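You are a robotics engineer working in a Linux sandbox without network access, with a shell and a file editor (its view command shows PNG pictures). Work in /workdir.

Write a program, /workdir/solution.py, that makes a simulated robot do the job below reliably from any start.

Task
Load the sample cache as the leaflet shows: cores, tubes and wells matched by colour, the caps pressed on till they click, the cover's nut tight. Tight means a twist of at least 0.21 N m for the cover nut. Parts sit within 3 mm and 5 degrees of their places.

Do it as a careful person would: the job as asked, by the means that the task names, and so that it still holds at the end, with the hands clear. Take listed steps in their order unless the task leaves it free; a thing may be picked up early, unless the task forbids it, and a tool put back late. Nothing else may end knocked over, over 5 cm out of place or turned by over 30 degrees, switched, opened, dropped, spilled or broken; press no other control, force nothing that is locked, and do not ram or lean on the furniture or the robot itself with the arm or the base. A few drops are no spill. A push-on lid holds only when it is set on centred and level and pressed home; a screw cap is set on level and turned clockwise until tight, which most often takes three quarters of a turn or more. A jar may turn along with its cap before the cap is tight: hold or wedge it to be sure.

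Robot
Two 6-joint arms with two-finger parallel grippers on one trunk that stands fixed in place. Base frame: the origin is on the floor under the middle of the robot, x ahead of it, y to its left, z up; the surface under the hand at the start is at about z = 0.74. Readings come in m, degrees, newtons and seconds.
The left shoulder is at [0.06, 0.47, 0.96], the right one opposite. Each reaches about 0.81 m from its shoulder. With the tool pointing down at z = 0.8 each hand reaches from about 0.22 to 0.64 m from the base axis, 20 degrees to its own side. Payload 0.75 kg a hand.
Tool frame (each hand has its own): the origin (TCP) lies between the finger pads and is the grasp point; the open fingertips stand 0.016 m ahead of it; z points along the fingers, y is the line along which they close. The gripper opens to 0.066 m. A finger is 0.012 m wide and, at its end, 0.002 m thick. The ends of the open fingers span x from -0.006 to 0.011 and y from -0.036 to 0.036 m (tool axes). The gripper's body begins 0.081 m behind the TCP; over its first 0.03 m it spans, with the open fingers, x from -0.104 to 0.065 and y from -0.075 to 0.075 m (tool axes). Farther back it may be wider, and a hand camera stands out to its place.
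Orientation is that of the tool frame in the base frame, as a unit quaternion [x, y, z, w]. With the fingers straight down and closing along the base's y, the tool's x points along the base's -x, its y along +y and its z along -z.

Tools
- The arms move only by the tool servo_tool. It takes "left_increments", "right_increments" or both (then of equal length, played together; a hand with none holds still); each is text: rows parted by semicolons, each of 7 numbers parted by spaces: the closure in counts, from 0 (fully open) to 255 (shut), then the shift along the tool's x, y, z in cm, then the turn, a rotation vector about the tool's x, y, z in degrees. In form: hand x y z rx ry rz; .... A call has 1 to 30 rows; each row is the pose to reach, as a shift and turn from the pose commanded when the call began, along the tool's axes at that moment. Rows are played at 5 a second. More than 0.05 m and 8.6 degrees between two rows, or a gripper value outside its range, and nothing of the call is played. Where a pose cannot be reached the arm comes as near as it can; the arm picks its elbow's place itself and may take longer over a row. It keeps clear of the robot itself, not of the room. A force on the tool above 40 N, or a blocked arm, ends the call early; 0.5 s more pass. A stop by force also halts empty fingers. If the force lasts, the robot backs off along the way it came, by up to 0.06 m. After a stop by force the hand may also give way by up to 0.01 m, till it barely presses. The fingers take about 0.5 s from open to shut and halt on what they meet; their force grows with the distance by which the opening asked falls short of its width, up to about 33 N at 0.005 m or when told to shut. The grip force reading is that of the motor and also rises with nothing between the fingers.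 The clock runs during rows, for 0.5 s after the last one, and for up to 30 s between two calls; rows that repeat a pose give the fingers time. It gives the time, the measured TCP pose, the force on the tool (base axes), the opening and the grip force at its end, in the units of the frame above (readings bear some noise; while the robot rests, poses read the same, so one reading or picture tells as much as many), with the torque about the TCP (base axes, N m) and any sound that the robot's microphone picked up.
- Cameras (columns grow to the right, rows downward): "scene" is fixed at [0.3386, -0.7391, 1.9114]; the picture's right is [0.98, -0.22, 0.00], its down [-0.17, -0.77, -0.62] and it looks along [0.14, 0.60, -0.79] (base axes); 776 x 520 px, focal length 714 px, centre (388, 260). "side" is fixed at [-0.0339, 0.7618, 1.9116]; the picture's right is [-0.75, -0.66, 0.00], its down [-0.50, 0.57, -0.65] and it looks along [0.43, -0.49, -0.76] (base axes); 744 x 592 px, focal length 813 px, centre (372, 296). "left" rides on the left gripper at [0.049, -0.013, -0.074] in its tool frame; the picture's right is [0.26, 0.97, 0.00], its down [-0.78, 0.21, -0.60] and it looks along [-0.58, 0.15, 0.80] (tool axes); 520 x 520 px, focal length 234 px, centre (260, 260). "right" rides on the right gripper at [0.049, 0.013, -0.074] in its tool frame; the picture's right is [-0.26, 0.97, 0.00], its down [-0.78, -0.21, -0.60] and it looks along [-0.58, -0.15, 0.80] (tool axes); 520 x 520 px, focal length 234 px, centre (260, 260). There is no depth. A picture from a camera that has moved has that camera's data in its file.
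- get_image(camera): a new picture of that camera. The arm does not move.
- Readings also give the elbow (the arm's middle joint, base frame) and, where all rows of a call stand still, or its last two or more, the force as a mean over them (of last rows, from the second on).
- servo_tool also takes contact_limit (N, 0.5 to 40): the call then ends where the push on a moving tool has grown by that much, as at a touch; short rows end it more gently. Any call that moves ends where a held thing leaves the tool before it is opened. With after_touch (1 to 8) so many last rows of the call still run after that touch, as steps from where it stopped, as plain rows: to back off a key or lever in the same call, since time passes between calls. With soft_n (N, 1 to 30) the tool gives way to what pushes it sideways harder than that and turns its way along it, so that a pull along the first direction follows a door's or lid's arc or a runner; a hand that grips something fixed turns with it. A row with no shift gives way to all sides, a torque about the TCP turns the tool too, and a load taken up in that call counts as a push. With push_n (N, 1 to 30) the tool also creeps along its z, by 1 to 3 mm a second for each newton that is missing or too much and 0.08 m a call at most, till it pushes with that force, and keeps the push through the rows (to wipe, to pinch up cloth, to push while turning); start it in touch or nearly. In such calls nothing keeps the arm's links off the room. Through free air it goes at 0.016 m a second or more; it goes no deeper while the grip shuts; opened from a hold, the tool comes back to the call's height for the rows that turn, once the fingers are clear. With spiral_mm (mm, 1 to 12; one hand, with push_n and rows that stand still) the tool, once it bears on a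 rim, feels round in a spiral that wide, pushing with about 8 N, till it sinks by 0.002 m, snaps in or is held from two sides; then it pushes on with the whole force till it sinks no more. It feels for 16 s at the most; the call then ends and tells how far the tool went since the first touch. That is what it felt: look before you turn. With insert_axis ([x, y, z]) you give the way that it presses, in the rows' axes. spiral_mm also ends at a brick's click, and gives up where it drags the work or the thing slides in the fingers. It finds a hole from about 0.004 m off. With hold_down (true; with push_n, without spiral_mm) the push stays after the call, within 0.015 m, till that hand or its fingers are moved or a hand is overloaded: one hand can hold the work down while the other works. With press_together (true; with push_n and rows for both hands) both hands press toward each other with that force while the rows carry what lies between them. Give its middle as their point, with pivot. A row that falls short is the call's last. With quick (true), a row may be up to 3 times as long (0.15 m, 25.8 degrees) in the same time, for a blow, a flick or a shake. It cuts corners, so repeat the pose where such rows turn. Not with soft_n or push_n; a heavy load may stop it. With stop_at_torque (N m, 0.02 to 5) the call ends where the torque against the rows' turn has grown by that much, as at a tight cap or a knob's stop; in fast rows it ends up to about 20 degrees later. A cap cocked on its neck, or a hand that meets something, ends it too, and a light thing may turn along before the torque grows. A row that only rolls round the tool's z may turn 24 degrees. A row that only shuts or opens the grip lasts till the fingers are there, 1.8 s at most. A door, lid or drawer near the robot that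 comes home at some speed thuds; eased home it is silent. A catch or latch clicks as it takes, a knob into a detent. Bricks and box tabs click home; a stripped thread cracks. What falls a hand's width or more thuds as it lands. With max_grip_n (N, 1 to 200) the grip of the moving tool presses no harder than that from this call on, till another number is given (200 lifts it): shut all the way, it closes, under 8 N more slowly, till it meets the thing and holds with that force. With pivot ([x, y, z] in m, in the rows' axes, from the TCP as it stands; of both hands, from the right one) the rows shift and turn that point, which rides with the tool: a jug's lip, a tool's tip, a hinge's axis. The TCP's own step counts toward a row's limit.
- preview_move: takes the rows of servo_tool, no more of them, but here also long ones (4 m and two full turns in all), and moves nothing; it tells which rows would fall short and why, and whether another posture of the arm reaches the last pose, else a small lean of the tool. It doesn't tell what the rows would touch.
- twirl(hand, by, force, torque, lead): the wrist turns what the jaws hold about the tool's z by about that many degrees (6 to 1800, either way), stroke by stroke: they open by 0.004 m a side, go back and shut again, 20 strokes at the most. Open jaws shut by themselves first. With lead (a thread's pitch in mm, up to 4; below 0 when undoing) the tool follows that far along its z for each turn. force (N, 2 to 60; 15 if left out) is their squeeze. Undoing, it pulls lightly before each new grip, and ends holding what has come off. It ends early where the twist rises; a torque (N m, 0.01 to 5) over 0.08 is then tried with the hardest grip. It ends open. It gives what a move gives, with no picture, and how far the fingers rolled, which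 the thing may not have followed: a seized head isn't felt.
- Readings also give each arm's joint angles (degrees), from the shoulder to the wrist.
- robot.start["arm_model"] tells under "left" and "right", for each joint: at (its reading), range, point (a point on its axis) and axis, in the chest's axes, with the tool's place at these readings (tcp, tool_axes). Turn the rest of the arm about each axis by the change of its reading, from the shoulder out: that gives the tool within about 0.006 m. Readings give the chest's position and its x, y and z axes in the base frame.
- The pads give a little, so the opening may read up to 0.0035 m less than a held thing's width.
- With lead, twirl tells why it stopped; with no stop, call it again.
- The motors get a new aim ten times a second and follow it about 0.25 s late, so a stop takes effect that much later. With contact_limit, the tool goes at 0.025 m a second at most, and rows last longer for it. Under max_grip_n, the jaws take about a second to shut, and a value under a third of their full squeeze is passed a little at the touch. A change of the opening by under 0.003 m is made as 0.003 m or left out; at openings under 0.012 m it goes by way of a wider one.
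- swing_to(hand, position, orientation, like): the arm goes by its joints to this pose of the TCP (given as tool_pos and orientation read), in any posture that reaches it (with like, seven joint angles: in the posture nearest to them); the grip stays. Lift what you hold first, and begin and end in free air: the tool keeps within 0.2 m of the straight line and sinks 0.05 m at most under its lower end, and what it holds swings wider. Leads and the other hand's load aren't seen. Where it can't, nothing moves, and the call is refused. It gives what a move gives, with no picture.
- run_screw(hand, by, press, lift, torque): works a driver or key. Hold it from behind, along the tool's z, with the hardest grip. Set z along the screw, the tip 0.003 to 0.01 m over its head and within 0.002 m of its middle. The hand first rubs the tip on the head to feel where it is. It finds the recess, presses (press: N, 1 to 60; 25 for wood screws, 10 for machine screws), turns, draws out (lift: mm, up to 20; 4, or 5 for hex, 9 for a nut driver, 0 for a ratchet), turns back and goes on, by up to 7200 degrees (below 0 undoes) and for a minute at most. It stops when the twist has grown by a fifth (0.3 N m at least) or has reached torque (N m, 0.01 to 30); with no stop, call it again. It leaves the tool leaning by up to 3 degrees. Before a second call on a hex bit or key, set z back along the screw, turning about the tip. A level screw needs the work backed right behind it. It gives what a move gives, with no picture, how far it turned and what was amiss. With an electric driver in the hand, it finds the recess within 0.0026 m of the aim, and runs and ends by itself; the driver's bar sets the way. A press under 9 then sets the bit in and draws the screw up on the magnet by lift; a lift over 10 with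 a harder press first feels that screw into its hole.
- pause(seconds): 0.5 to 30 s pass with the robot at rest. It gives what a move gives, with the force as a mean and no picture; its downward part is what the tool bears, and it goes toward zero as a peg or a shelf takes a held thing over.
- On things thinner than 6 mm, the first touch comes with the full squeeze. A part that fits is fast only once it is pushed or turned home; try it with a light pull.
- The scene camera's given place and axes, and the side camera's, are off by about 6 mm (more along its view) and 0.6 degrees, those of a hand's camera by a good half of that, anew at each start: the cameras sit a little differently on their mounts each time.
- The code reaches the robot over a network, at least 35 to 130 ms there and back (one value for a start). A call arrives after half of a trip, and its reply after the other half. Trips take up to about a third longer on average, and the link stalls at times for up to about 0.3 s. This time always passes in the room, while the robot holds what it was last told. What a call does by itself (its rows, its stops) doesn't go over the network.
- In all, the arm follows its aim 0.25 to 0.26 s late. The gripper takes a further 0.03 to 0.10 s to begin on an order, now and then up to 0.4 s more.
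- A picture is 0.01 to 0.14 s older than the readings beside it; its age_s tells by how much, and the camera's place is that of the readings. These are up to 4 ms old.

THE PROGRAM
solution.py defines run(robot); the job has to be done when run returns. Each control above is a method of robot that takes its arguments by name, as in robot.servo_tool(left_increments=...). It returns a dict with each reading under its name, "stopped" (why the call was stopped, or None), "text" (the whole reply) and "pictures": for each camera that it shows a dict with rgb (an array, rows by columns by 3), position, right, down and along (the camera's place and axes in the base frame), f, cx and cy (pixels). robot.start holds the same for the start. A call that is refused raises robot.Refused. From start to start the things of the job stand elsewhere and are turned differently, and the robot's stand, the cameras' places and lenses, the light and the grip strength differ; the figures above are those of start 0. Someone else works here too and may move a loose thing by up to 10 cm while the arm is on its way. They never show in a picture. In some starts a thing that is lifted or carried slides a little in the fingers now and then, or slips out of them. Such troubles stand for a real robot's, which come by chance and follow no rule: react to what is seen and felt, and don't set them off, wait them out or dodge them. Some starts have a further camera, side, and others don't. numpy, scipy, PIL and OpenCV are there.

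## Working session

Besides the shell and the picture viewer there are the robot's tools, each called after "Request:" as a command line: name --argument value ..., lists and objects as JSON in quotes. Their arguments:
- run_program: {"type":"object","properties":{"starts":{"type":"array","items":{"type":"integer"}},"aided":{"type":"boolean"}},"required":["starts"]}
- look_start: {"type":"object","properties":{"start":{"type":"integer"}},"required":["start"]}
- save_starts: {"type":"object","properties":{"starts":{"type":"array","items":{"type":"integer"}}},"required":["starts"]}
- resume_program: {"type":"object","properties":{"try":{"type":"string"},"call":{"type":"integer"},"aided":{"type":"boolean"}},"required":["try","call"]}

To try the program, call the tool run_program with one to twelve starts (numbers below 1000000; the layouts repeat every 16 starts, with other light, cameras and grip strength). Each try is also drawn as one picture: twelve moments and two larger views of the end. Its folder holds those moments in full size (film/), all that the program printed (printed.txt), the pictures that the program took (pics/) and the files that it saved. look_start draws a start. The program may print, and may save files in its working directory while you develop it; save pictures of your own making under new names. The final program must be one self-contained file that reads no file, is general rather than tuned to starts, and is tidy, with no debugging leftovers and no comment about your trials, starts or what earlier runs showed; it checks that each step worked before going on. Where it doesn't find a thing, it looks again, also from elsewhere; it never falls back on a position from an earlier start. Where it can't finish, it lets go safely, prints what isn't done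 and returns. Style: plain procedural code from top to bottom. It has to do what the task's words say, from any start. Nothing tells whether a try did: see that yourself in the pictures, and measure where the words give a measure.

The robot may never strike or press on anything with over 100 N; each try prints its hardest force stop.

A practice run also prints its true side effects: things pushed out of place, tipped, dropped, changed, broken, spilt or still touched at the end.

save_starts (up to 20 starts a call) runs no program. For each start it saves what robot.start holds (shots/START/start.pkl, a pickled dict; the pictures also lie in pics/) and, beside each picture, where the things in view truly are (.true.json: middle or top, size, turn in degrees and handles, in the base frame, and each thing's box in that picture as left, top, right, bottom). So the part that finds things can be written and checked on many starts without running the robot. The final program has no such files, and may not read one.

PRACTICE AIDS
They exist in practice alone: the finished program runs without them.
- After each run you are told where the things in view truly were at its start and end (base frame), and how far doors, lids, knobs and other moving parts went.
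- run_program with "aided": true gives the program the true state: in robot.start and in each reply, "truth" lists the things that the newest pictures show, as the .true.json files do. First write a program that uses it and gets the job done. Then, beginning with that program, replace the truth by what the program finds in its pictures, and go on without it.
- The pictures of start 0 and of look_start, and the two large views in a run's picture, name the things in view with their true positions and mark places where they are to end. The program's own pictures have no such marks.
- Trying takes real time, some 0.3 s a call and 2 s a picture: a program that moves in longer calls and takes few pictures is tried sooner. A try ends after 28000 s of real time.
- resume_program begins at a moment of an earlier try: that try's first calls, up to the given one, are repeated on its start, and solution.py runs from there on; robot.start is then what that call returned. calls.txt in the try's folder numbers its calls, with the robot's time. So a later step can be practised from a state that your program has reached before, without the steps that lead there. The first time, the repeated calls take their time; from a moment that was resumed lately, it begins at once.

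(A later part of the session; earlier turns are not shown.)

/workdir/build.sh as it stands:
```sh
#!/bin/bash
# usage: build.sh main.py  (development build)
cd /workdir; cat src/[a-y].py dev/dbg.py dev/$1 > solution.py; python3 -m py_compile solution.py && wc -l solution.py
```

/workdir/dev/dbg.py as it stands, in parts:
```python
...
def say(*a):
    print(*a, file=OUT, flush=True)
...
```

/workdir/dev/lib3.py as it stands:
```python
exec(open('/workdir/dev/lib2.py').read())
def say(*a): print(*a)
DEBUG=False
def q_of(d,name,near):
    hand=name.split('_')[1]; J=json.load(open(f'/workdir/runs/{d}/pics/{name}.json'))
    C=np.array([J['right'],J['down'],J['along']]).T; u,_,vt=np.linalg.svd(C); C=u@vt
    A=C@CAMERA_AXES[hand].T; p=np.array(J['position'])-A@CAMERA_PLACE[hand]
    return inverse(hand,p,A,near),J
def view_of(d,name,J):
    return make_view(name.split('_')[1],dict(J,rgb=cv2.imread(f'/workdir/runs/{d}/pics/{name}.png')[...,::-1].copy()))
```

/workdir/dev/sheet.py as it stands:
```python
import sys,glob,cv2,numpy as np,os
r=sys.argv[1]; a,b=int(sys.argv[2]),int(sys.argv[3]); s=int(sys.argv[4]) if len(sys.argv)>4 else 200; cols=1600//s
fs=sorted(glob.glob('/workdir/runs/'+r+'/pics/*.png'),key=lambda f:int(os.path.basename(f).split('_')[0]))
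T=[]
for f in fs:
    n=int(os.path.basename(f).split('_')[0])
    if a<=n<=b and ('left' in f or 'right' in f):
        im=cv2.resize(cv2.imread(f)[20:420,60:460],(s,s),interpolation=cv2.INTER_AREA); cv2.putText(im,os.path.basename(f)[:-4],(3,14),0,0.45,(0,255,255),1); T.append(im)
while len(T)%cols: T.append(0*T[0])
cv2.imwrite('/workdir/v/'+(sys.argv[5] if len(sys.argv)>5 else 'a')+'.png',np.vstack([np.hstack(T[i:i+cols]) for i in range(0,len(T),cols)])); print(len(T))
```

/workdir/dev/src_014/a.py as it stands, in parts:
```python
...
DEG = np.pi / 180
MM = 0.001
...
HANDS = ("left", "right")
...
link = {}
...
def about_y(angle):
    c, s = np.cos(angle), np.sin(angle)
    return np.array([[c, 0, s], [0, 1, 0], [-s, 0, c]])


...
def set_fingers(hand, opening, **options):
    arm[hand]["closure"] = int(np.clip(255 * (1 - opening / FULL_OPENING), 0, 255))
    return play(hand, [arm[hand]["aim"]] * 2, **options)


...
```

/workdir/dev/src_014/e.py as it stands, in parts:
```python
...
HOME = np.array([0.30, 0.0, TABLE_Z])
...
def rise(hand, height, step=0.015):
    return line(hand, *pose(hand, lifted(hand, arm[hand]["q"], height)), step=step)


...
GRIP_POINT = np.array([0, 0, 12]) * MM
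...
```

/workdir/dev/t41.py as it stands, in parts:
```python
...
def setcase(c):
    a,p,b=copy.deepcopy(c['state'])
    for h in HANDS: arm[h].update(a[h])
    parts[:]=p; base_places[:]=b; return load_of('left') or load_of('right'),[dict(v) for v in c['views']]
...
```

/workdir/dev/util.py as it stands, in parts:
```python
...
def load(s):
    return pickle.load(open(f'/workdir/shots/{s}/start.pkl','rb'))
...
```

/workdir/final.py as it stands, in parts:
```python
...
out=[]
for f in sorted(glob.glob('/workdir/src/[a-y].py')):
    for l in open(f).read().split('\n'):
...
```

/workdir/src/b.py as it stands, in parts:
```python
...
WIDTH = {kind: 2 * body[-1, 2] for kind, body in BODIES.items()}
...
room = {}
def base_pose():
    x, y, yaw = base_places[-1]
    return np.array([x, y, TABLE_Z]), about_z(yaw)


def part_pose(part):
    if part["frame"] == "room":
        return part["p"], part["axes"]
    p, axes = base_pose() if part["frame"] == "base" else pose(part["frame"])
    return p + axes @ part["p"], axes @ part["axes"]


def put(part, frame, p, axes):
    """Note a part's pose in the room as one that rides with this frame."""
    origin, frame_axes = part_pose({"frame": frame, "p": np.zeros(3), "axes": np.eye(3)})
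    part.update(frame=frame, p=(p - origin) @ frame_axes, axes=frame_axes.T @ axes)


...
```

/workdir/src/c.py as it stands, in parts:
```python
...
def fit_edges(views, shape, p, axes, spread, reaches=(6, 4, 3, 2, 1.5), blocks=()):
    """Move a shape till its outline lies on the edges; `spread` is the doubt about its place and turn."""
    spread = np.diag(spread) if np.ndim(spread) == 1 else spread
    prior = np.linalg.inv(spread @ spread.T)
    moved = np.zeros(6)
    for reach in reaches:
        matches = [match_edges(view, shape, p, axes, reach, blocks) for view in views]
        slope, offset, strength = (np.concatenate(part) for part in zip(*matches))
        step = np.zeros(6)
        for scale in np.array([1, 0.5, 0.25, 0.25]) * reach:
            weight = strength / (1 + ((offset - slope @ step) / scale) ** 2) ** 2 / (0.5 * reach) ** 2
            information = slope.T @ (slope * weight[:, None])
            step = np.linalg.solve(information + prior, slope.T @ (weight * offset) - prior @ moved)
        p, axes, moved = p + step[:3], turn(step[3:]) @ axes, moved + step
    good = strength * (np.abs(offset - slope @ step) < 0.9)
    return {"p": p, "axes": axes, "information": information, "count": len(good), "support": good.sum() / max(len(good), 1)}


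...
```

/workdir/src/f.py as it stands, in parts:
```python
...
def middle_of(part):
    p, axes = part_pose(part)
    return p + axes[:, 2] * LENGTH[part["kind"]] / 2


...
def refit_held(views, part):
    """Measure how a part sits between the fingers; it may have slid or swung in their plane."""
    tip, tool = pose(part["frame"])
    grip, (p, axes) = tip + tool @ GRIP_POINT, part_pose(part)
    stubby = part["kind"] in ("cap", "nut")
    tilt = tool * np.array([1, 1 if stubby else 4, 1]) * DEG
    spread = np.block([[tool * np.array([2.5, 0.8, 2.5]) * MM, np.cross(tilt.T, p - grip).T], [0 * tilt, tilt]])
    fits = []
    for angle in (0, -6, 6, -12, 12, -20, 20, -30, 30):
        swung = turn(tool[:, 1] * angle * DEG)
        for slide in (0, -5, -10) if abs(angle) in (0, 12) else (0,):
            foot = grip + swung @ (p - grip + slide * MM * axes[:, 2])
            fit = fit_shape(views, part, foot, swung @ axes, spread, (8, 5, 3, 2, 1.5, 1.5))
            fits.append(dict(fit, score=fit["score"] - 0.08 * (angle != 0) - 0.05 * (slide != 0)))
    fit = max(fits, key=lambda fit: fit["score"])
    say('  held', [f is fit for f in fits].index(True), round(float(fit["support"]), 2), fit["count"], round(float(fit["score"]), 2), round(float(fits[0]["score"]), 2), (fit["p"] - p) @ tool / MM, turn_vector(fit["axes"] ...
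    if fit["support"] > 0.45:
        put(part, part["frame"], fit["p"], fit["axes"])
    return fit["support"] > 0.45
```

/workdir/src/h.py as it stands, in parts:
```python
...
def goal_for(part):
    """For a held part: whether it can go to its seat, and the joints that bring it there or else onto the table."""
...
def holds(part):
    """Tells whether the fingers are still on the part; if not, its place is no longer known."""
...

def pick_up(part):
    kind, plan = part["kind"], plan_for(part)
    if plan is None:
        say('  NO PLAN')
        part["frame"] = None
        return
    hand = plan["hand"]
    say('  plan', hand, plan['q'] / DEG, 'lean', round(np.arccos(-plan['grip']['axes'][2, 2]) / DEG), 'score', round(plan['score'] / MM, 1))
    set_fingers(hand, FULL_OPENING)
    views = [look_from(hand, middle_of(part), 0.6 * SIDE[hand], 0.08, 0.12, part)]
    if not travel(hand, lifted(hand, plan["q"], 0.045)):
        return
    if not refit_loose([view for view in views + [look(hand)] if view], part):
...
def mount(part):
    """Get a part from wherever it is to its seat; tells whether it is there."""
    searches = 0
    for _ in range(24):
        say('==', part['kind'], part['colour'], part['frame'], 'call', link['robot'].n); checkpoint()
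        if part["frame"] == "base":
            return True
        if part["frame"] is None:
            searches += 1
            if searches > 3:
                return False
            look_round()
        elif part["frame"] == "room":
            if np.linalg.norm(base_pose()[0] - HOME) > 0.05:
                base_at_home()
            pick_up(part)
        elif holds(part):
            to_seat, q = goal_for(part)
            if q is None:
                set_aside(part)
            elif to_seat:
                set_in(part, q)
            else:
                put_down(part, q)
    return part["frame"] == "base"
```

```bash
cd /workdir && python3 - <<'E'
def sub(f,a,b):
    p='/workdir/src/'+f; s=open(p).read(); assert s.count(a)==1,(f,a,s.count(a)); open(p,'w').write(s.replace(a,b))
sub('c.py','''    return {"p": p, "axes": axes, "information": information, "count": len(good), "support": good.sum() / max(len(good), 1)}''',
'''    last = good[len(good) - len(matches[-1][1]):]
    return {"p": p, "axes": axes, "information": information, "count": len(good), "support": good.sum() / max(len(good), 1),
            "last_support": last.sum() / (len(last) + 10)}''')
sub('f.py','''    """Measure how a part sits between the fingers; it may have slid or swung in their plane."""''',
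'''    """Measure how a part sits between the fingers, where it may have slid or swung; the last view counts most."""''')
sub('f.py','''        for slide in (0, -5, -10) if abs(angle) in (0, 12) else (0,):''','''        for slide in (0, 5, -5, -10) if abs(angle) in (0, 12) else (0,):''')
sub('f.py','''            fits.append(dict(fit, score=fit["score"] - 0.08 * (angle != 0) - 0.05 * (slide != 0)))''',
'''            slid = abs((fit["p"] - p) @ axes[:, 2]) / MM
            fit["score"] += 0.4 * fit["last_support"] - 0.08 * (angle != 0) - 0.025 * max(slid - 3, 0)
            fits.append(fit)''')
E
cat > dev/t46.py <<'E'
exec(open('/workdir/dev/t41.py').read().split("if __name__")[0])
P={'none':(0,0),'slid6':(6,0),'slid10':(10,0),'swing15':(0,15),'swing-10':(3,-10)}; E={k:{} for k in P}; rng=np.random.default_rng(0)
for f in sorted(glob.glob('/tmp/held/*.pkl')):
    cases,r=pickle.load(open(f,'rb')); room.update(r)
    for c in cases:
        for k,(s,a) in P.items():
            if k!='none' and rng.random()>.35 and '015' not in c['d']: continue
            part,views=setcase(c); ok=refit_held(views,part); ref=part_pose(part)[0]
            if k=='none': e=np.linalg.norm(middle_of(part)-c['c'])/MM
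            else:
                R_=about_y(a*DEG); part['p']=GRIP_POINT+R_@(part['p']-GRIP_POINT+s*MM*part['axes'][:,2]); part['axes']=R_@part['axes']
                ok=refit_held(views,part); e=np.linalg.norm(part_pose(part)[0]-ref)/MM
            E[k].setdefault(part['kind'],[]).append((e,ok))
for k in P: print(k,' | '.join('%s n%d fail%d %s'%(kk,len(v),sum(not o for e,o in v),np.sort([e for e,o in v if o])[::-1][:3].round(1)) for kk,v in E[k].items()))
E
export OMP_NUM_THREADS=1 OPENBLAS_NUM_THREADS=1; time python3 dev/t46.py
```

```text
none tube n60 fail1 [4.2 3.9 3.3] | core n58 fail0 [2.4 2.4 2.4] | cap n66 fail0 [2.  1.9 1.7] | spacer n22 fail0 [2.4 1.8 1.6] | cover n19 fail0 [1.9 1.8 1.7] | nut n19 fail0 [2.7 2.3 2.3]
slid6 core n16 fail0 [8.9 0.7 0.4] | cap n16 fail0 [0.4 0.1 0.1] | tube n18 fail0 [4.5 4.  3.2] | spacer n5 fail0 [0.1 0.  0. ] | cover n7 fail0 [0.2 0.  0. ] | nut n10 fail0 [0.9 0.7 0.7]
slid10 tube n20 fail1 [11.6  9.8  9.5] | core n24 fail0 [12.1 10.4  1.3] | cover n8 fail0 [0. 0. 0.] | nut n5 fail0 [0.8 0.6 0.2] | cap n24 fail0 [0.4 0.4 0.2] | spacer n6 fail0 [0.7 0.1 0. ]
swing15 tube n28 fail0 [4.  3.6 3.3] | core n16 fail0 [2.3 1.9 1.2] | nut n7 fail0 [3.6 2.8 2.5] | cap n17 fail0 [2.  1.3 1.1] | spacer n6 fail0 [0.5 0.1 0.1] | cover n2 fail0 [0.5 0.1]
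swing-10 tube n23 fail0 [3.8 3.4 0.8] | core n25 fail0 [1.6 1.1 0.9] | cap n14 fail0 [1.7 1.7 1. ] | cover n4 fail0 [0.1 0.  0. ] | nut n6 fail0 [1.7 1.6 1.5] | spacer n6 fail0 [1.1 0.3 0.3]
real	4m14.780s
user	4m12.665s
sys	0m1.824s
```

```bash
cd /workdir && python3 - <<'E'
def sub(f,a,b):
    p='/workdir/src/'+f; s=open(p).read(); assert s.count(a)==1,(f,a,s.count(a)); open(p,'w').write(s.replace(a,b))
sub('f.py','''    if fit["support"] > 0.45:
        put(part, part["frame"], fit["p"], fit["axes"])
    return fit["support"] > 0.45''','''    found = fit["support"] > 0.45 or (fit["support"] > 0.3 and fit["last_support"] > 0.45)
    if found:
        put(part, part["frame"], fit["p"], fit["axes"])
    return found''')
sub('h.py','''    """Get a part from wherever it is to its seat; tells whether it is there."""
    searches = 0
    for _ in range(24):
''','''    """Get a part from wherever it is to its seat, with a new grip where one leads nowhere; tells whether it is there."""
    searches = attempts = 0
    for _ in range(40):
''')
sub('h.py','''            if searches > 3:''','''            if searches > 5:''')
sub('h.py','''            pick_up(part)
        elif holds(part):
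            to_seat, q = goal_for(part)
            if q is None:
''','''            attempts = part["misses"] = 0
            pick_up(part)
        elif holds(part):
            attempts += 1
            to_seat, q = goal_for(part)
            if q is None or attempts > 7:
''')
E
sed -n '/^def mount/,$p' src/h.py; grep -h -B3 -A6 "Ncap\|^== cap None room" runs/016_start4162/out.txt | awk '/^== cap None room/{c++} c>=3' | cut -c1-230 | head -24
```

```text
def mount(part):
    """Get a part from wherever it is to its seat, with a new grip where one leads nowhere; tells whether it is there."""
    searches = attempts = 0
    for _ in range(40):
        say('==', part['kind'], part['colour'], part['frame'], 'call', link['robot'].n); checkpoint()
        if part["frame"] == "base":
            return True
        if part["frame"] is None:
            searches += 1
            if searches > 5:
                return False
            look_round()
        elif part["frame"] == "room":
            if np.linalg.norm(base_pose()[0] - HOME) > 0.05:
                base_at_home()
            attempts = part["misses"] = 0
            pick_up(part)
        elif holds(part):
            attempts += 1
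            to_seat, q = goal_for(part)
            if q is None or attempts > 7:
                set_aside(part)
            elif to_seat:
                set_in(part, q)
            else:
                put_down(part, q)
    return part["frame"] == "base"
== cap None room call 482
  plan right [  43.66   62.53   44.64    9.9    73.73 -144.74] lean 100 score 3.4
  refit 0.78 [(0.83, 0.96, array([ 0.29, -0.13, -0.95]), array([-1.  , -0.04,  0.05])), (0.82, 0.96, array([ 0.26,  0.05, -0.91]), array([-1.  , -0.06,  0.04]))]
== cap None room call 491
  plan right [ 58.76  46.18  89.9  -75.11  30.73 119.3 ] lean 45 score -2.3
  refit 0.85 [(0.79, 0.88, array([-0.36,  0.07,  0.69]), array([-1.  , -0.04, -0.03])), (0.8, 0.89, array([-0.34,  0.07,  0.7 ]), array([-1.  , -0.03, -0.03]))]
== cap None room call 500
  plan right [  43.71   62.26   45.24    9.8    73.16 -144.37] lean 100 score 3.4
  refit 0.77 [(0.77, 0.91, array([ 0.07, -0.16,  0.11]), array([-1.  , -0.02, -0.02])), (0.82, 0.95, array([-0.05,  0.06, -0.46]), array([-1.  , -0.05,  0.05]))]
    off [0.62 0.33 4.04]
    off [-0.39 -0.21  0.26]
  shut 0.0225
== cap None right call 515
  put down [ 363.47 -178.62  752.  ] [-0.29 -0.96 -0.  ] [ 42.95  39.    92.52   0.04  62.52 146.03]
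  held 0 0.95 82 0.83 0.83 [-0.58 -0.2   1.22] [ 0.06 -1.43  0.31]
== cap None room call 524
  plan right [ 26.58  35.49 135.22 -56.76 -48.61   9.19] lean 35 score 4.3
  refit 0.59 [(0.73, 0.8, array([2.36, 0.61, 0.17]), array([-0.28, -0.96, -0.03])), (0.63, 0.71, array([ 2.72,  1.87, -0.23]), array([-0.25, -0.97, -0.02]))]
    off [-0.96 -1.34 -0.31]
    off [ 1.17 -0.66  0.14]
    off [-1.33  0.28  0.33]
  shut 0.0229
== cap None right call 540
  put down [ 360. -190.  740.] [-0.  0.  1.] [43.7  54.85 67.83 -2.11 92.52  2.32]
```

```bash
cd /workdir && python3 - <<'E'
def sub(f,a,b):
    p='/workdir/src/'+f; s=open(p).read(); assert s.count(a)==1,(f,a,s.count(a)); open(p,'w').write(s.replace(a,b))
sub('h.py','''            if np.linalg.norm(base_pose()[0] - HOME) > 0.05:
''','''            if np.linalg.norm(base_pose()[0] - HOME) > 0.05 and part["kind"] not in ("cover", "nut"):
''')
s=open('dev/m4.py').read()
s+='''
_pick_up=pick_up
def pick_up(part):
    _pick_up(part)
    if part['frame'] in HANDS and 'tested' not in part:
        rng=link.setdefault('rng',np.random.default_rng(int(abs(link['robot'].start['left_tool_pos'][0])*1e6)+int(link['robot'].start['pictures']['left']['rgb'].sum())))
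        part['tested']=True
        if rng.random()<0.42:
            hand=part['frame']; h=rng.uniform(0,0.035)
            if h>0.005: rise(hand,h)
            say('  NOTE test release',part['kind'],part['colour'],round(h,3),link['robot'].n)
            set_fingers(hand,WIDTH[part['kind']]+6*MM); set_fingers(hand,0)
'''
open('dev/m5.py','w').write(s)
E
./build.sh m5.py
```

```text
1863 solution.py
```

Request:
run_program --starts '[812,813,814,815,816,817,818,819]' --aided true

```text
start 812: the program ran to its end; ended at 1555 s after 1209 calls; force stops 0; side effects: none; picture: runs/017_start812/film.png
truly, at the start (base frame, m): cache base middle [0.508, 0.096, 0.803], turned -86.0 degrees; black tube middle [0.659, 0.335, 0.75], turned 84.0 degrees; black basalt core middle [0.518, 0.282, 0.777], turned 84.0 degrees; red tube middle [0.584, 0.276, 0.783], turned 84.0 degrees; red sandstone core middle [0.513, 0.228, 0.777], turned 84.0 degrees; green tube middle [0.666, 0.271, 0.75], turned 94.0 degrees; green olivine core middle [0.524, 0.337, 0.777], turned 84.0 degrees; brass spacer middle [0.593, -0.068, 0.778], turned -32.0 degrees; cache cover middle [0.665, -0.179, 0.756], turned 89.0 degrees; seal cap middle [0.544, -0.036, 0.76], turned 62.0 degrees; seal cap middle [0.453, -0.062, 0.752], turned -53.0 degrees; seal cap middle [0.545, -0.114, 0.76], turned 162.0 degrees; cover nut middle [0.54, -0.218, 0.756], turned -60.0 degrees; cap board middle [0.588, -0.115, 0.753], turned -88.0 degrees; core holder middle [0.551, 0.279, 0.752], turned -96.0 degrees; blue t-shirt middle [0.526, -0.377, 0.768], its own corners (two of the hem, then the upper outer ends) [[0.548, -0.295, 0.742], [0.625, -0.46, 0.749], [0.502, -0.434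, 0.741], [0.509, -0.35, 0.741]], the middle of its top edge [0.506, -0.442, 0.743], 20% lying open
truly, at the end (base frame, m): cache base middle [0.306, -0.002, 0.803], turned -86.0 degrees; black tube middle [0.341, 0.0, 0.783], turned -158.0 degrees; black basalt core middle [0.341, 0.0, 0.799], turned -131.0 degrees; red tube middle [0.286, 0.027, 0.783], turned 34.0 degrees; red sandstone core middle [0.286, 0.027, 0.799], turned 48.0 degrees; green tube middle [0.29, -0.034, 0.783], turned -54.0 degrees; green olivine core middle [0.29, -0.034, 0.799], turned 116.0 degrees; brass spacer middle [0.306, -0.001, 0.802], turned -131.0 degrees; cache cover middle [0.306, -0.002, 0.841], turned 91.0 degrees; seal cap middle [0.29, -0.034, 0.82], turned 37.0 degrees; seal cap middle [0.286, 0.027, 0.82], turned 16.0 degrees; seal cap middle [0.341, 0.0, 0.82], turned 139.0 degrees; cover nut middle [0.306, -0.002, 0.858], turned -100.0 degrees; blue t-shirt middle [0.526, -0.377, 0.768], its own corners (two of the hem, then the upper outer ends) [[0.548, -0.295, 0.742], [0.625, -0.46, 0.749], [0.502, -0.434, 0.741], [0.509, -0.35, 0.741]], the middle of its top edge [0.506, -0.442, 0.743], 20% lying open; core holder middle [0.542, 0.287, 0.752], turned -91.0 degrees; blue t-shirt middle [0.54, 0.51, 0.769], its own corners (two of the hem, then the upper outer ends) [[0.642, 0.462, 0.742], [0.543, 0.574, 0.741], [0.543, 0.553, 0.76], [0.576, 0.431, 0.741]], the middle of its top edge [0.472, 0.533, 0.745], 21% lying open
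RESULT 0.44

start 813: the program ran to its end; ended at 1397 s after 1015 calls; force stops 0; side effects: none; picture: runs/017_start813/film.png
truly, at the start (base frame, m): cache base middle [0.562, 0.045, 0.803], turned -86.0 degrees; black tube middle [0.603, 0.356, 0.757], turned -144.0 degrees; black basalt core middle [0.504, 0.239, 0.777], turned 79.0 degrees; red tube middle [0.569, 0.227, 0.783], turned 79.0 degrees; red sandstone core middle [0.494, 0.185, 0.777], turned 79.0 degrees; green tube middle [0.558, 0.173, 0.783], turned 79.0 degrees; green olivine core middle [0.514, 0.293, 0.777], turned 79.0 degrees; brass spacer middle [0.593, -0.066, 0.778], turned 64.0 degrees; cache cover middle [0.651, -0.19, 0.756], turned 14.0 degrees; seal cap middle [0.474, -0.029, 0.752], turned -94.0 degrees; seal cap middle [0.548, -0.124, 0.76], turned 24.0 degrees; seal cap middle [0.482, -0.22, 0.76], turned -117.0 degrees; cover nut middle [0.502, -0.268, 0.756], turned 90.0 degrees; core holder middle [0.536, 0.233, 0.752], turned -101.0 degrees; blue t-shirt middle [0.54, 0.462, 0.768], its own corners (two of the hem, then the upper outer ends) [[0.643, 0.415, 0.742], [0.543, 0.524, 0.741], [0.543, 0.504, 0.76], [0.575, 0.382, 0.741]], the middle of its top edge [0.472, 0.483, 0.745], 21% lying open; cap board middle [0.568, -0.179, 0.753], turned -90.0 degrees
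truly, at the end (base frame, m): cache base middle [0.299, -0.008, 0.803], turned -89.0 degrees; black tube middle [0.334, -0.008, 0.783], turned 18.0 degrees; black basalt core middle [0.334, -0.008, 0.799], turned 81.0 degrees; red tube middle [0.281, 0.022, 0.783], turned 49.0 degrees; red sandstone core middle [0.281, 0.022, 0.799], turned 54.0 degrees; green tube middle [0.282, -0.038, 0.783], turned -42.0 degrees; green olivine core middle [0.282, -0.038, 0.799], turned 17.0 degrees; brass spacer middle [0.299, -0.008, 0.802], turned -158.0 degrees; cache cover middle [0.299, -0.008, 0.841], turned 48.0 degrees; seal cap middle [0.281, 0.022, 0.82], turned -32.0 degrees; seal cap middle [0.282, -0.038, 0.82], turned 54.0 degrees; seal cap middle [0.334, -0.008, 0.82], turned -135.0 degrees; cover nut middle [0.299, -0.008, 0.858], turned 160.0 degrees; blue t-shirt middle [0.526, -0.427, 0.768], its own corners (two of the hem, then the upper outer ends) [[0.548, -0.345, 0.742], [0.625, -0.51, 0.749], [0.503, -0.484, 0.741], [0.509, -0.4, 0.741]], the middle of its top edge [0.506, -0.492, 0.743], 20% lying open; blue t-shirt middle [0.54, 0.462, 0.768], its own corners (two of the hem, then the upper outer ends) [[0.643, 0.415, 0.742], [0.543, 0.524, 0.741], [0.543, 0.504, 0.76], [0.575, 0.382, 0.741]], the middle of its top edge [0.472, 0.483, 0.745], 21% lying open; core holder middle [0.535, 0.234, 0.752], turned -100.0 degrees
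RESULT 0.39

start 814: the program ran to its end; ended at 1356 s after 1018 calls; force stops 0; side effects: none; picture: runs/017_start814/film.png
truly, at the start (base frame, m): cache base middle [0.528, 0.158, 0.803], turned -93.0 degrees; black tube middle [0.635, 0.426, 0.775], turned 83.0 degrees; black basalt core middle [0.496, 0.326, 0.777], turned 100.0 degrees; red tube middle [0.561, 0.337, 0.783], turned 100.0 degrees; red sandstone core middle [0.506, 0.272, 0.777], turned 100.0 degrees; green tube middle [0.571, 0.283, 0.783], turned 100.0 degrees; green olivine core middle [0.487, 0.38, 0.777], turned 100.0 degrees; brass spacer middle [0.592, 0.029, 0.778], turned -96.0 degrees; cache cover middle [0.664, -0.13, 0.756], turned -79.0 degrees; seal cap middle [0.553, -0.007, 0.76], turned -85.0 degrees; seal cap middle [0.507, -0.024, 0.76], turned 87.0 degrees; seal cap middle [0.448, -0.125, 0.752], turned -5.0 degrees; cover nut middle [0.5, -0.139, 0.756], turned 87.0 degrees; cap board middle [0.57, -0.053, 0.753], turned -93.0 degrees; core holder middle [0.529, 0.332, 0.752], turned -80.0 degrees; blue t-shirt middle [0.54, 0.56, 0.769], its own corners (two of the hem, then the upper outer ends) [[0.642, 0.512, 0.742], [0.543, 0.624, 0.741], [0.543, 0.603, 0.76], [0.576, 0.481, 0.741]], the middle of its top edge [0.472, 0.583, 0.745], 21% lying open
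truly, at the end (base frame, m): cache base middle [0.303, 0.003, 0.803], turned -126.0 degrees; black tube middle [0.331, -0.017, 0.783], turned 41.0 degrees; black basalt core middle [0.331, -0.018, 0.799], turned -22.0 degrees; red tube middle [0.306, 0.038, 0.783], turned 54.0 degrees; red sandstone core middle [0.306, 0.038, 0.799], turned -38.0 degrees; green tube middle [0.271, -0.011, 0.783], turned 100.0 degrees; green olivine core middle [0.271, -0.011, 0.799], turned -92.0 degrees; brass spacer middle [0.303, 0.003, 0.802], turned -165.0 degrees; cache cover middle [0.302, 0.003, 0.841], turned -141.0 degrees; seal cap middle [0.331, -0.017, 0.82], turned -32.0 degrees; seal cap middle [0.271, -0.011, 0.82], turned 102.0 degrees; seal cap middle [0.306, 0.038, 0.82], turned 27.0 degrees; cover nut middle [0.303, 0.003, 0.858], turned 42.0 degrees; blue t-shirt middle [0.526, -0.327, 0.768], its own corners (two of the hem, then the upper outer ends) [[0.548, -0.245, 0.742], [0.625, -0.41, 0.749], [0.502, -0.384, 0.741], [0.509, -0.3, 0.741]], the middle of its top edge [0.506, -0.392, 0.743], 20% lying open; core holder middle [0.528, 0.332, 0.752], turned -80.0 degrees; blue t-shirt middle [0.54, 0.56, 0.769], its own corners (two of the hem, then the upper outer ends) [[0.642, 0.512, 0.742], [0.543, 0.624, 0.741], [0.543, 0.603, 0.76], [0.576, 0.481, 0.741]], the middle of its top edge [0.472, 0.583, 0.745], 21% lying open
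RESULT 0.38

start 815: the program ran to its end; ended at 780 s after 599 calls; force stops 0; side effects: none; picture: runs/017_start815/film.png
truly, at the start (base frame, m): cache base middle [0.58, 0.065, 0.803], turned 97.0 degrees; black tube middle [0.655, 0.313, 0.75], turned -99.0 degrees; black basalt core middle [0.513, 0.25, 0.777], turned 89.0 degrees; red tube middle [0.579, 0.249, 0.783], turned 89.0 degrees; red sandstone core middle [0.512, 0.195, 0.777], turned 89.0 degrees; green tube middle [0.578, 0.194, 0.783], turned 89.0 degrees; green olivine core middle [0.514, 0.305, 0.777], turned 89.0 degrees; brass spacer middle [0.603, -0.275, 0.747], turned 3.0 degrees; cache cover middle [0.607, -0.126, 0.756], turned -10.0 degrees; seal cap middle [0.499, -0.034, 0.76], turned 20.0 degrees; seal cap middle [0.451, -0.102, 0.752], turned 100.0 degrees; seal cap middle [0.48, -0.16, 0.76], turned -148.0 degrees; cover nut middle [0.478, -0.252, 0.753], turned 165.0 degrees; core holder middle [0.546, 0.249, 0.752], turned -91.0 degrees; blue t-shirt middle [0.54, 0.461, 0.769], its own corners (two of the hem, then the upper outer ends) [[0.641, 0.413, 0.742], [0.543, 0.524, 0.741], [0.543, 0.503, 0.76], [0.576, 0.381, 0.741]], the middle of its top edge [0.472, 0.483, 0.745], 21% lying open; cap board middle [0.57, -0.13, 0.753], turned -87.0 degrees
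truly, at the end (base frame, m): cache base middle [0.311, 0.003, 0.803], turned 71.0 degrees; black tube middle [0.682, 0.229, 0.75], turned 138.0 degrees; black basalt core middle [0.513, 0.25, 0.777], turned 89.0 degrees; red tube middle [0.317, -0.031, 0.783], turned 43.0 degrees; red sandstone core middle [0.512, 0.195, 0.777], turned 89.0 degrees; green tube middle [0.337, 0.026, 0.783], turned 19.0 degrees; green olivine core middle [0.514, 0.305, 0.777], turned 89.0 degrees; brass spacer middle [0.603, -0.275, 0.747], turned 3.0 degrees; cache cover middle [0.607, -0.126, 0.756], turned -10.0 degrees; seal cap middle [0.499, -0.034, 0.76], turned 20.0 degrees; seal cap middle [0.451, -0.102, 0.752], turned 100.0 degrees; seal cap middle [0.48, -0.16, 0.76], turned -148.0 degrees; cover nut middle [0.478, -0.252, 0.753], turned 165.0 degrees; blue t-shirt middle [0.526, -0.427, 0.768], its own corners (two of the hem, then the upper outer ends) [[0.548, -0.345, 0.742], [0.625, -0.51, 0.749], [0.503, -0.484, 0.741], [0.509, -0.4, 0.741]], the middle of its top edge [0.506, -0.492, 0.743], 20% lying open; blue t-shirt middle [0.54, 0.461, 0.769], its own corners (two of the hem, then the upper outer ends) [[0.641, 0.413, 0.742], [0.543, 0.524, 0.741], [0.543, 0.503, 0.76], [0.576, 0.381, 0.741]], the middle of its top edge [0.472, 0.483, 0.745], 21% lying open; core holder middle [0.546, 0.249, 0.752], turned -91.0 degrees
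RESULT False

start 816: the program ran to its end; ended at 783 s after 636 calls; force stops 0; side effects: none; picture: runs/017_start816/film.png
truly, at the start (base frame, m): cache base middle [0.534, 0.162, 0.803], turned -10.0 degrees; black tube middle [0.598, 0.466, 0.759], turned -54.0 degrees; black basalt core middle [0.525, 0.335, 0.777], turned 90.0 degrees; red tube middle [0.635, 0.356, 0.775], turned 93.0 degrees; red sandstone core middle [0.525, 0.28, 0.777], turned 90.0 degrees; green tube middle [0.591, 0.28, 0.783], turned 90.0 degrees; green olivine core middle [0.525, 0.39, 0.777], turned 90.0 degrees; brass spacer middle [0.602, 0.069, 0.77], turned 2.0 degrees; cache cover middle [0.616, -0.122, 0.756], turned 1.0 degrees; seal cap middle [0.473, 0.037, 0.76], turned -137.0 degrees; seal cap middle [0.51, -0.032, 0.76], turned -177.0 degrees; seal cap middle [0.466, -0.075, 0.76], turned 107.0 degrees; cover nut middle [0.445, -0.151, 0.748], turned -85.0 degrees; cap board middle [0.558, -0.055, 0.753], turned -90.0 degrees; core holder middle [0.558, 0.335, 0.752], turned -90.0 degrees; blue t-shirt middle [0.54, 0.562, 0.767], its own corners (two of the hem, then the upper outer ends) [[0.642, 0.514, 0.742], [0.543, 0.624, 0.741], [0.543, 0.604, 0.76], [0.576, 0.482, 0.741]], the middle of its top edge [0.472, 0.583, 0.745], 21% lying open
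truly, at the end (base frame, m): cache base middle [0.3, 0.001, 0.803], turned -47.0 degrees; black tube middle [0.598, 0.466, 0.759], turned -54.0 degrees; black basalt core middle [0.525, 0.335, 0.777], turned 90.0 degrees; red tube middle [0.682, 0.301, 0.75], turned 165.0 degrees; red sandstone core middle [0.525, 0.28, 0.777], turned 90.0 degrees; green tube middle [0.308, -0.033, 0.783], turned 34.0 degrees; green olivine core middle [0.525, 0.39, 0.777], turned 90.0 degrees; brass spacer middle [0.602, 0.069, 0.77], turned 2.0 degrees; cache cover middle [0.616, -0.122, 0.756], turned 1.0 degrees; seal cap middle [0.473, 0.037, 0.76], turned -137.0 degrees; seal cap middle [0.51, -0.032, 0.76], turned -177.0 degrees; seal cap middle [0.466, -0.075, 0.76], turned 107.0 degrees; cover nut middle [0.445, -0.151, 0.748], turned -85.0 degrees; blue t-shirt middle [0.526, -0.327, 0.768], its own corners (two of the hem, then the upper outer ends) [[0.548, -0.245, 0.742], [0.625, -0.41, 0.749], [0.503, -0.384, 0.741], [0.509, -0.3, 0.741]], the middle of its top edge [0.506, -0.392, 0.743], 20% lying open; core holder middle [0.558, 0.335, 0.752], turned -90.0 degrees; blue t-shirt middle [0.54, 0.562, 0.767], its own corners (two of the hem, then the upper outer ends) [[0.642, 0.514, 0.742], [0.543, 0.624, 0.741], [0.543, 0.604, 0.76], [0.576, 0.482, 0.741]], the middle of its top edge [0.472, 0.583, 0.745], 21% lying open
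RESULT False

start 817: the program ran to its end; ended at 1217 s after 882 calls; force stops 0; side effects: none; picture: runs/017_start817/film.png
truly, at the start (base frame, m): cache base middle [0.531, 0.057, 0.803], turned 107.0 degrees; black tube middle [0.571, 0.288, 0.783], turned 83.0 degrees; black basalt core middle [0.498, 0.241, 0.777], turned 83.0 degrees; red tube middle [0.564, 0.233, 0.783], turned 83.0 degrees; red sandstone core middle [0.492, 0.187, 0.777], turned 83.0 degrees; green tube middle [0.557, 0.179, 0.783], turned 83.0 degrees; green olivine core middle [0.505, 0.296, 0.777], turned 83.0 degrees; brass spacer middle [0.624, -0.119, 0.778], turned -70.0 degrees; cache cover middle [0.646, -0.231, 0.756], turned 2.0 degrees; seal cap middle [0.56, -0.076, 0.76], turned 102.0 degrees; seal cap middle [0.497, -0.108, 0.76], turned 19.0 degrees; seal cap middle [0.476, -0.176, 0.76], turned -58.0 degrees; cover nut middle [0.523, -0.277, 0.752], turned -3.0 degrees; blue motor lead middle [0.582, 0.925, 0.743]; blue t-shirt middle [0.54, 0.46, 0.769], its own corners (two of the hem, then the upper outer ends) [[0.642, 0.412, 0.742], [0.543, 0.524, 0.741], [0.543, 0.503, 0.76], [0.576, 0.381, 0.741]], the middle of its top edge [0.472, 0.483, 0.745], 21% lying open; cap board middle [0.553, -0.153, 0.753], turned -95.0 degrees
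truly, at the end (base frame, m): cache base middle [0.302, -0.002, 0.803], turned 127.0 degrees; black tube middle [0.615, 0.276, 0.763], turned 63.0 degrees; black basalt core middle [0.498, 0.241, 0.777], turned 83.0 degrees; red tube middle [0.335, -0.016, 0.783], turned 81.0 degrees; red sandstone core middle [0.491, 0.187, 0.777], turned 83.0 degrees; green tube middle [0.298, 0.032, 0.783], turned 58.0 degrees; green olivine core middle [0.505, 0.296, 0.777], turned 83.0 degrees; brass spacer middle [0.624, -0.119, 0.778], turned -70.0 degrees; cache cover middle [0.646, -0.231, 0.756], turned 2.0 degrees; seal cap middle [0.56, -0.076, 0.76], turned 102.0 degrees; seal cap middle [0.497, -0.108, 0.76], turned 19.0 degrees; seal cap middle [0.476, -0.176, 0.76], turned -58.0 degrees; cover nut middle [0.523, -0.277, 0.752], turned -3.0 degrees; blue t-shirt middle [0.526, -0.427, 0.768], its own corners (two of the hem, then the upper outer ends) [[0.548, -0.345, 0.742], [0.625, -0.51, 0.749], [0.502, -0.484, 0.741], [0.509, -0.4, 0.741]], the middle of its top edge [0.506, -0.492, 0.743], 20% lying open; blue t-shirt middle [0.54, 0.46, 0.769], its own corners (two of the hem, then the upper outer ends) [[0.642, 0.412, 0.742], [0.543, 0.524, 0.741], [0.543, 0.503, 0.76], [0.576, 0.381, 0.741]], the middle of its top edge [0.472, 0.483, 0.745], 21% lying open; core holder middle [0.531, 0.237, 0.752], turned -97.0 degrees
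RESULT False

start 818: the program ran to its end; ended at 1554 s after 1189 calls; force stops 0; side effects: none; picture: runs/017_start818/film.png
truly, at the start (base frame, m): cache base middle [0.538, 0.102, 0.803], turned 98.0 degrees; black tube middle [0.636, 0.318, 0.775], turned 102.0 degrees; black basalt core middle [0.518, 0.278, 0.777], turned 92.0 degrees; red tube middle [0.584, 0.281, 0.783], turned 92.0 degrees; red sandstone core middle [0.52, 0.223, 0.777], turned 92.0 degrees; green tube middle [0.659, 0.236, 0.75], turned -91.0 degrees; green olivine core middle [0.516, 0.333, 0.777], turned 92.0 degrees; brass spacer middle [0.585, -0.046, 0.778], turned 105.0 degrees; cache cover middle [0.632, -0.151, 0.756], turned -143.0 degrees; seal cap middle [0.451, -0.045, 0.752], turned 87.0 degrees; seal cap middle [0.482, -0.109, 0.76], turned -31.0 degrees; seal cap middle [0.449, -0.147, 0.752], turned 122.0 degrees; cover nut middle [0.524, -0.184, 0.756], turned 66.0 degrees; core holder middle [0.551, 0.279, 0.752], turned -88.0 degrees; blue t-shirt middle [0.54, 0.51, 0.769], its own corners (two of the hem, then the upper outer ends) [[0.642, 0.462, 0.742], [0.543, 0.574, 0.741], [0.543, 0.553, 0.76], [0.576, 0.431, 0.741]], the middle of its top edge [0.472, 0.533, 0.745], 21% lying open; cap board middle [0.573, -0.109, 0.753], turned -87.0 degrees
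truly, at the end (base frame, m): cache base middle [0.303, 0.002, 0.803], turned 70.0 degrees; black tube middle [0.27, 0.014, 0.783], turned 69.0 degrees; black basalt core middle [0.27, 0.014, 0.799], turned 50.0 degrees; red tube middle [0.31, -0.033, 0.783], turned 35.0 degrees; red sandstone core middle [0.31, -0.033, 0.799], turned 18.0 degrees; green tube middle [0.33, 0.025, 0.783], turned 142.0 degrees; green olivine core middle [0.329, 0.024, 0.799], turned 18.0 degrees; brass spacer middle [0.303, 0.001, 0.802], turned 163.0 degrees; cache cover middle [0.303, 0.002, 0.841], turned -105.0 degrees; seal cap middle [0.27, 0.014, 0.82], turned -10.0 degrees; seal cap middle [0.33, 0.025, 0.82], turned -24.0 degrees; seal cap middle [0.31, -0.033, 0.82], turned 135.0 degrees; cover nut middle [0.303, 0.002, 0.858], turned 112.0 degrees; blue t-shirt middle [0.526, -0.377, 0.768], its own corners (two of the hem, then the upper outer ends) [[0.548, -0.295, 0.742], [0.625, -0.46, 0.749], [0.502, -0.434, 0.741], [0.509, -0.35, 0.741]], the middle of its top edge [0.506, -0.442, 0.743], 20% lying open; core holder middle [0.546, 0.28, 0.752], turned -88.0 degrees; blue t-shirt middle [0.54, 0.51, 0.769], its own corners (two of the hem, then the upper outer ends) [[0.642, 0.462, 0.742], [0.543, 0.574, 0.741], [0.543, 0.553, 0.76], [0.576, 0.431, 0.741]], the middle of its top edge [0.472, 0.533, 0.745], 21% lying open
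RESULT 0.4

start 819: the program ran to its end; ended at 2080 s after 1549 calls; force stops 0; side effects: none; picture: runs/017_start819/film.png
truly, at the start (base frame, m): cache base middle [0.524, 0.145, 0.803], turned -89.0 degrees; black tube middle [0.568, 0.383, 0.783], turned 89.0 degrees; black basalt core middle [0.501, 0.329, 0.777], turned 89.0 degrees; red tube middle [0.627, 0.331, 0.775], turned -175.0 degrees; red sandstone core middle [0.5, 0.274, 0.777], turned 89.0 degrees; green tube middle [0.566, 0.273, 0.783], turned 89.0 degrees; green olivine core middle [0.502, 0.384, 0.777], turned 89.0 degrees; brass spacer middle [0.645, -0.037, 0.778], turned -80.0 degrees; cache cover middle [0.636, -0.128, 0.756], turned -90.0 degrees; seal cap middle [0.439, 0.014, 0.752], turned 86.0 degrees; seal cap middle [0.509, -0.077, 0.76], turned -86.0 degrees; seal cap middle [0.467, -0.096, 0.76], turned -170.0 degrees; cover nut middle [0.547, -0.166, 0.756], turned -68.0 degrees; cap board middle [0.559, -0.079, 0.753], turned -90.0 degrees; core holder middle [0.534, 0.328, 0.752], turned -91.0 degrees; blue t-shirt middle [0.539, 0.561, 0.769], its own corners (two of the hem, then the upper outer ends) [[0.641, 0.513, 0.742], [0.543, 0.624, 0.741], [0.543, 0.603, 0.76], [0.576, 0.481, 0.741]], the middle of its top edge [0.472, 0.583, 0.745], 21% lying open
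truly, at the end (base frame, m): cache base middle [0.31, 0.004, 0.803], turned -111.0 degrees; black tube middle [0.342, -0.009, 0.783], turned 67.0 degrees; black basalt core middle [0.343, -0.009, 0.799], turned 36.0 degrees; red tube middle [0.305, 0.039, 0.783], turned 147.0 degrees; green tube middle [0.283, -0.018, 0.783], turned -73.0 degrees; green olivine core middle [0.283, -0.018, 0.799], turned -14.0 degrees; brass spacer middle [0.645, -0.037, 0.778], turned -80.0 degrees; cache cover middle [0.636, -0.128, 0.756], turned -90.0 degrees; seal cap middle [0.305, 0.039, 0.82], turned 107.0 degrees; seal cap middle [0.283, -0.018, 0.82], turned -61.0 degrees; seal cap middle [0.35, -0.192, 0.752], turned -27.0 degrees; cover nut middle [0.547, -0.166, 0.756], turned -68.0 degrees; blue t-shirt middle [0.526, -0.327, 0.768], its own corners (two of the hem, then the upper outer ends) [[0.548, -0.245, 0.742], [0.625, -0.41, 0.749], [0.503, -0.384, 0.741], [0.509, -0.3, 0.741]], the middle of its top edge [0.506, -0.392, 0.743], 20% lying open; core holder middle [0.532, 0.328, 0.752], turned -91.0 degrees; blue t-shirt middle [0.539, 0.561, 0.769], its own corners (two of the hem, then the upper outer ends) [[0.641, 0.513, 0.742], [0.543, 0.624, 0.741], [0.543, 0.603, 0.76], [0.576, 0.481, 0.741]], the middle of its top edge [0.472, 0.583, 0.745], 21% lying open
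RESULT False
```

```bash
cd /workdir; for d in runs/017_*; do echo "### $d"; grep -E "test release|NO PLAN|ASIDE|BLOCKED|Error|  ! " $d/out.txt | grep -v "torque grew" | sed 's/  NOTE test release/rel/; s/servo_tool stopped in row//' | cut -c1-70 | tr '\n' ';'; echo; grep "^== " $d/out.txt | awk '{printf "%s%s%s ", ($4=="room"?substr($3,1,1) $2 ":":""), ($4=="room"?"":substr($4,1,1)), ($4=="base"?"|":"")} END{print ""}'; done
```

```text
### runs/017_start812
rel tube black 0.033 290;rel core red 0.0 428;rel core black 0.034 543;rel core green 0.013 656;rel cap None 0.017 826;rel cap None 0.033 945;
rtube: l b| gtube: l gtube: l b| btube: l N btube: l btube: l b| rcore: l N rcore: l b| bcore: l N bcore: l b| gcore: l N gcore: l gcore: l b| Ncap: r b| Ncap: r N Ncap: r b| Ncap: r N Ncap: r b| Nspacer: r b| Ncover: r b| Nnut: r b| 1 
### runs/017_start813
rel tube green 0.025 205;  ! 351  6 (left hand): the held thing left the tool; the commanded po;rel core green 0.007 568;  ! 818  6 (right hand): the held thing left the tool; the commanded p;
gtube: l N gtube: gtube: l gtube: l b| rtube: N rtube: l b| btube: l b| rcore: l b| bcore: l b| gcore: l N gcore: l b| Ncap: r b| Ncap: r b| Ncap: r b| Nspacer: r b| Ncover: N Ncover: r b| Nnut: r b| 9 
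### runs/017_start814
rel tube green 0.026 208;rel core red 0.023 382;rel core black 0.002 496;   BLOCKED;rel core green 0.035 562;rel cover None 0.023 808;
gtube: l N gtube: l b| rtube: l b| btube: l b| rcore: l N rcore: l b| bcore: l l l l b| gcore: l N gcore: l b| Ncap: r b| Ncap: r b| Ncap: r b| Nspacer: l b| Ncover: r N Ncover: r b| Nnut: r b| 9 
### runs/017_start815
rel tube black 0.003 266;  ! 347  7 (left hand): the held thing left the tool; the commanded po;  NO PLAN;  NO PLAN;  NO PLAN;  NO PLAN;
gtube: l b| rtube: l b| btube: l N btube: l l N btube: N btube: N btube: N btube: N 
### runs/017_start816
rel tube green 0.032 204;rel tube red 0.015 320;  NO PLAN;  NO PLAN;  NO PLAN;  NO PLAN;  NO PLAN;
gtube: l N gtube: l b| rtube: l N rtube: N rtube: N rtube: N rtube: N rtube: N 
### runs/017_start817
rel tube red 0.01 234;rel tube black 0.006 346;
gtube: l b| rtube: l N rtube: l b| btube: l N N N N N N 
### runs/017_start818
rel tube green 0.019 270;rel core red 0.031 405;rel core black 0.023 516;rel cap None 0.019 661;rel spacer None 0.017 886;rel nut None 0.023 1030;
rtube: l b| btube: l b| gtube: l N gtube: l gtube: l b| rcore: l N rcore: l b| bcore: l N bcore: l b| gcore: l b| Ncap: r N Ncap: r b| Ncap: r b| Ncap: r Ncap: Ncap: r r b| Nspacer: r N Nspacer: r b| Ncover: r b| Nnut: r N Nnut: r b| 1 
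### runs/017_start819
rel tube green 0.029 205;rel tube black 0.032 375;rel core red 0.023 490;rel cap None 0.003 670;rel cap None 0.004 841;   BLOCKED;   BLOCKED;   BLOCKED;   BLOCKED;   BLOCKED;   BLOCKED;   BLOCKED;  SET ASIDE [ 0.35 -0.19  0.74];   BLOCKED;   BLOCKED;   BLOCKED;   BLOCKED;   BLOCKED;  SET ASIDE [ 0.35 -0.19  0.74];   BLOCKED;   BLOCKED;   BLOCKED;   BLOCKED;   BLOCKED;   BLOCKED;  SET ASIDE [ 0.35 -0.19  0.74];   BLOCKED;   BLOCKED;   BLOCKED;   BLOCKED;  SET ASIDE [ 0.35 -0.19  0.74];
gtube: l N gtube: l gtube: l b| rtube: l b| btube: l N btube: l b| rcore: l N rcore: l b| bcore: l b| gcore: l b| Ncap: r N Ncap: l Ncap: Ncap: l Ncap: l b| Ncap: r N Ncap: r b| Ncap: r Ncap: r r r r r r r r N Ncap: r r r r r r r r N Ncap: r r r r r r r r N Ncap: r r r r r r r 
```

```bash
cd /workdir && grep -n "^== cap None room" runs/017_start819/out.txt | tail -7 | tr '\n' ' '; awk '/^== cap None room/{c++} c>=7 && c<=8' runs/017_start819/out.txt | grep -v "line up\|  off\|  base " | cut -c1-190 | head -24; python3 dev/sheet.py 017_start819 1020 1125 200
```

```text
215:== cap None room call 827 225:== cap None room call 907 246:== cap None room call 941 254:== cap None room call 966 340:== cap None room call 1123 416:== cap None room call 1281 499:== cap None room call 1446 == cap None room call 907
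  plan right [42.31 54.01 59.85 -1.35 52.05  3.7 ] lean 10 score 5.9
  refit 0.8 [(0.84, 0.92, array([ 0.22,  0.02, -0.5 ]), array([-0., -0.,  1.])), (0.84, 0.92, array([ 0.27,  0.05, -0.56]), array([-0., -0.,  1.]))]
  shut 0.0227
== cap None right call 922
  held 0 0.87 76 1.1 1.1 [ 0.25 -0.47 -1.67] [ 0.11 -0.31 -0.01]
   truth [-0.2 -0.9  0.7] tilt 0 z [0.834, 0.858] base [0.31, 0.004] -111.0
   in [-0.05 -1.57 -1.34] [-1.5, -2.9, -1.4]
   press 8 [-0.56 -0.25  1.02] [1.2, 3.4, 10.8]
   press 15 [-0.51 -0.11  0.62] [0.4, 0.5, 19.5]
  > 936 servo_tool ['heard: snap']
   press 20 [-0.44 -0.46 -0.77] [0.3, 2.0, 23.2]
  seated? 0.98 41 [-0.06 -0.26  0.29] [0.88, 0.87, 0.35, 0.24, 0.39, 0.21]
   truth [-0.5 -0.4  0.8] tilt 0 z [0.808, 0.832] base [0.31, 0.004] -111.0
== cap None base call 941
== cap None room call 941
  plan right [ 55.67  44.99  99.17  81.82 -41.17 -45.78] lean 40 score 3.9
  refit 0.61 [(0.64, 0.64, array([-0.22, -1.62, -1.16]), array([-0.99, -0.11, -0.02])), (0.64, 0.64, array([-0.21, -1.59, -1.16]), array([-0.99, -0.11, -0.02]))]
  shut 0.0228
== cap None right call 956
  put down [ 350. -190.  740.] [0. 0. 1.] [43.8  58.   63.22  1.53 94.71  3.2 ]
  held 1 0.96 70 1.28 1.26 [-0.7  -0.25 -1.36] [-0.12  1.14 -0.13]
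24
```

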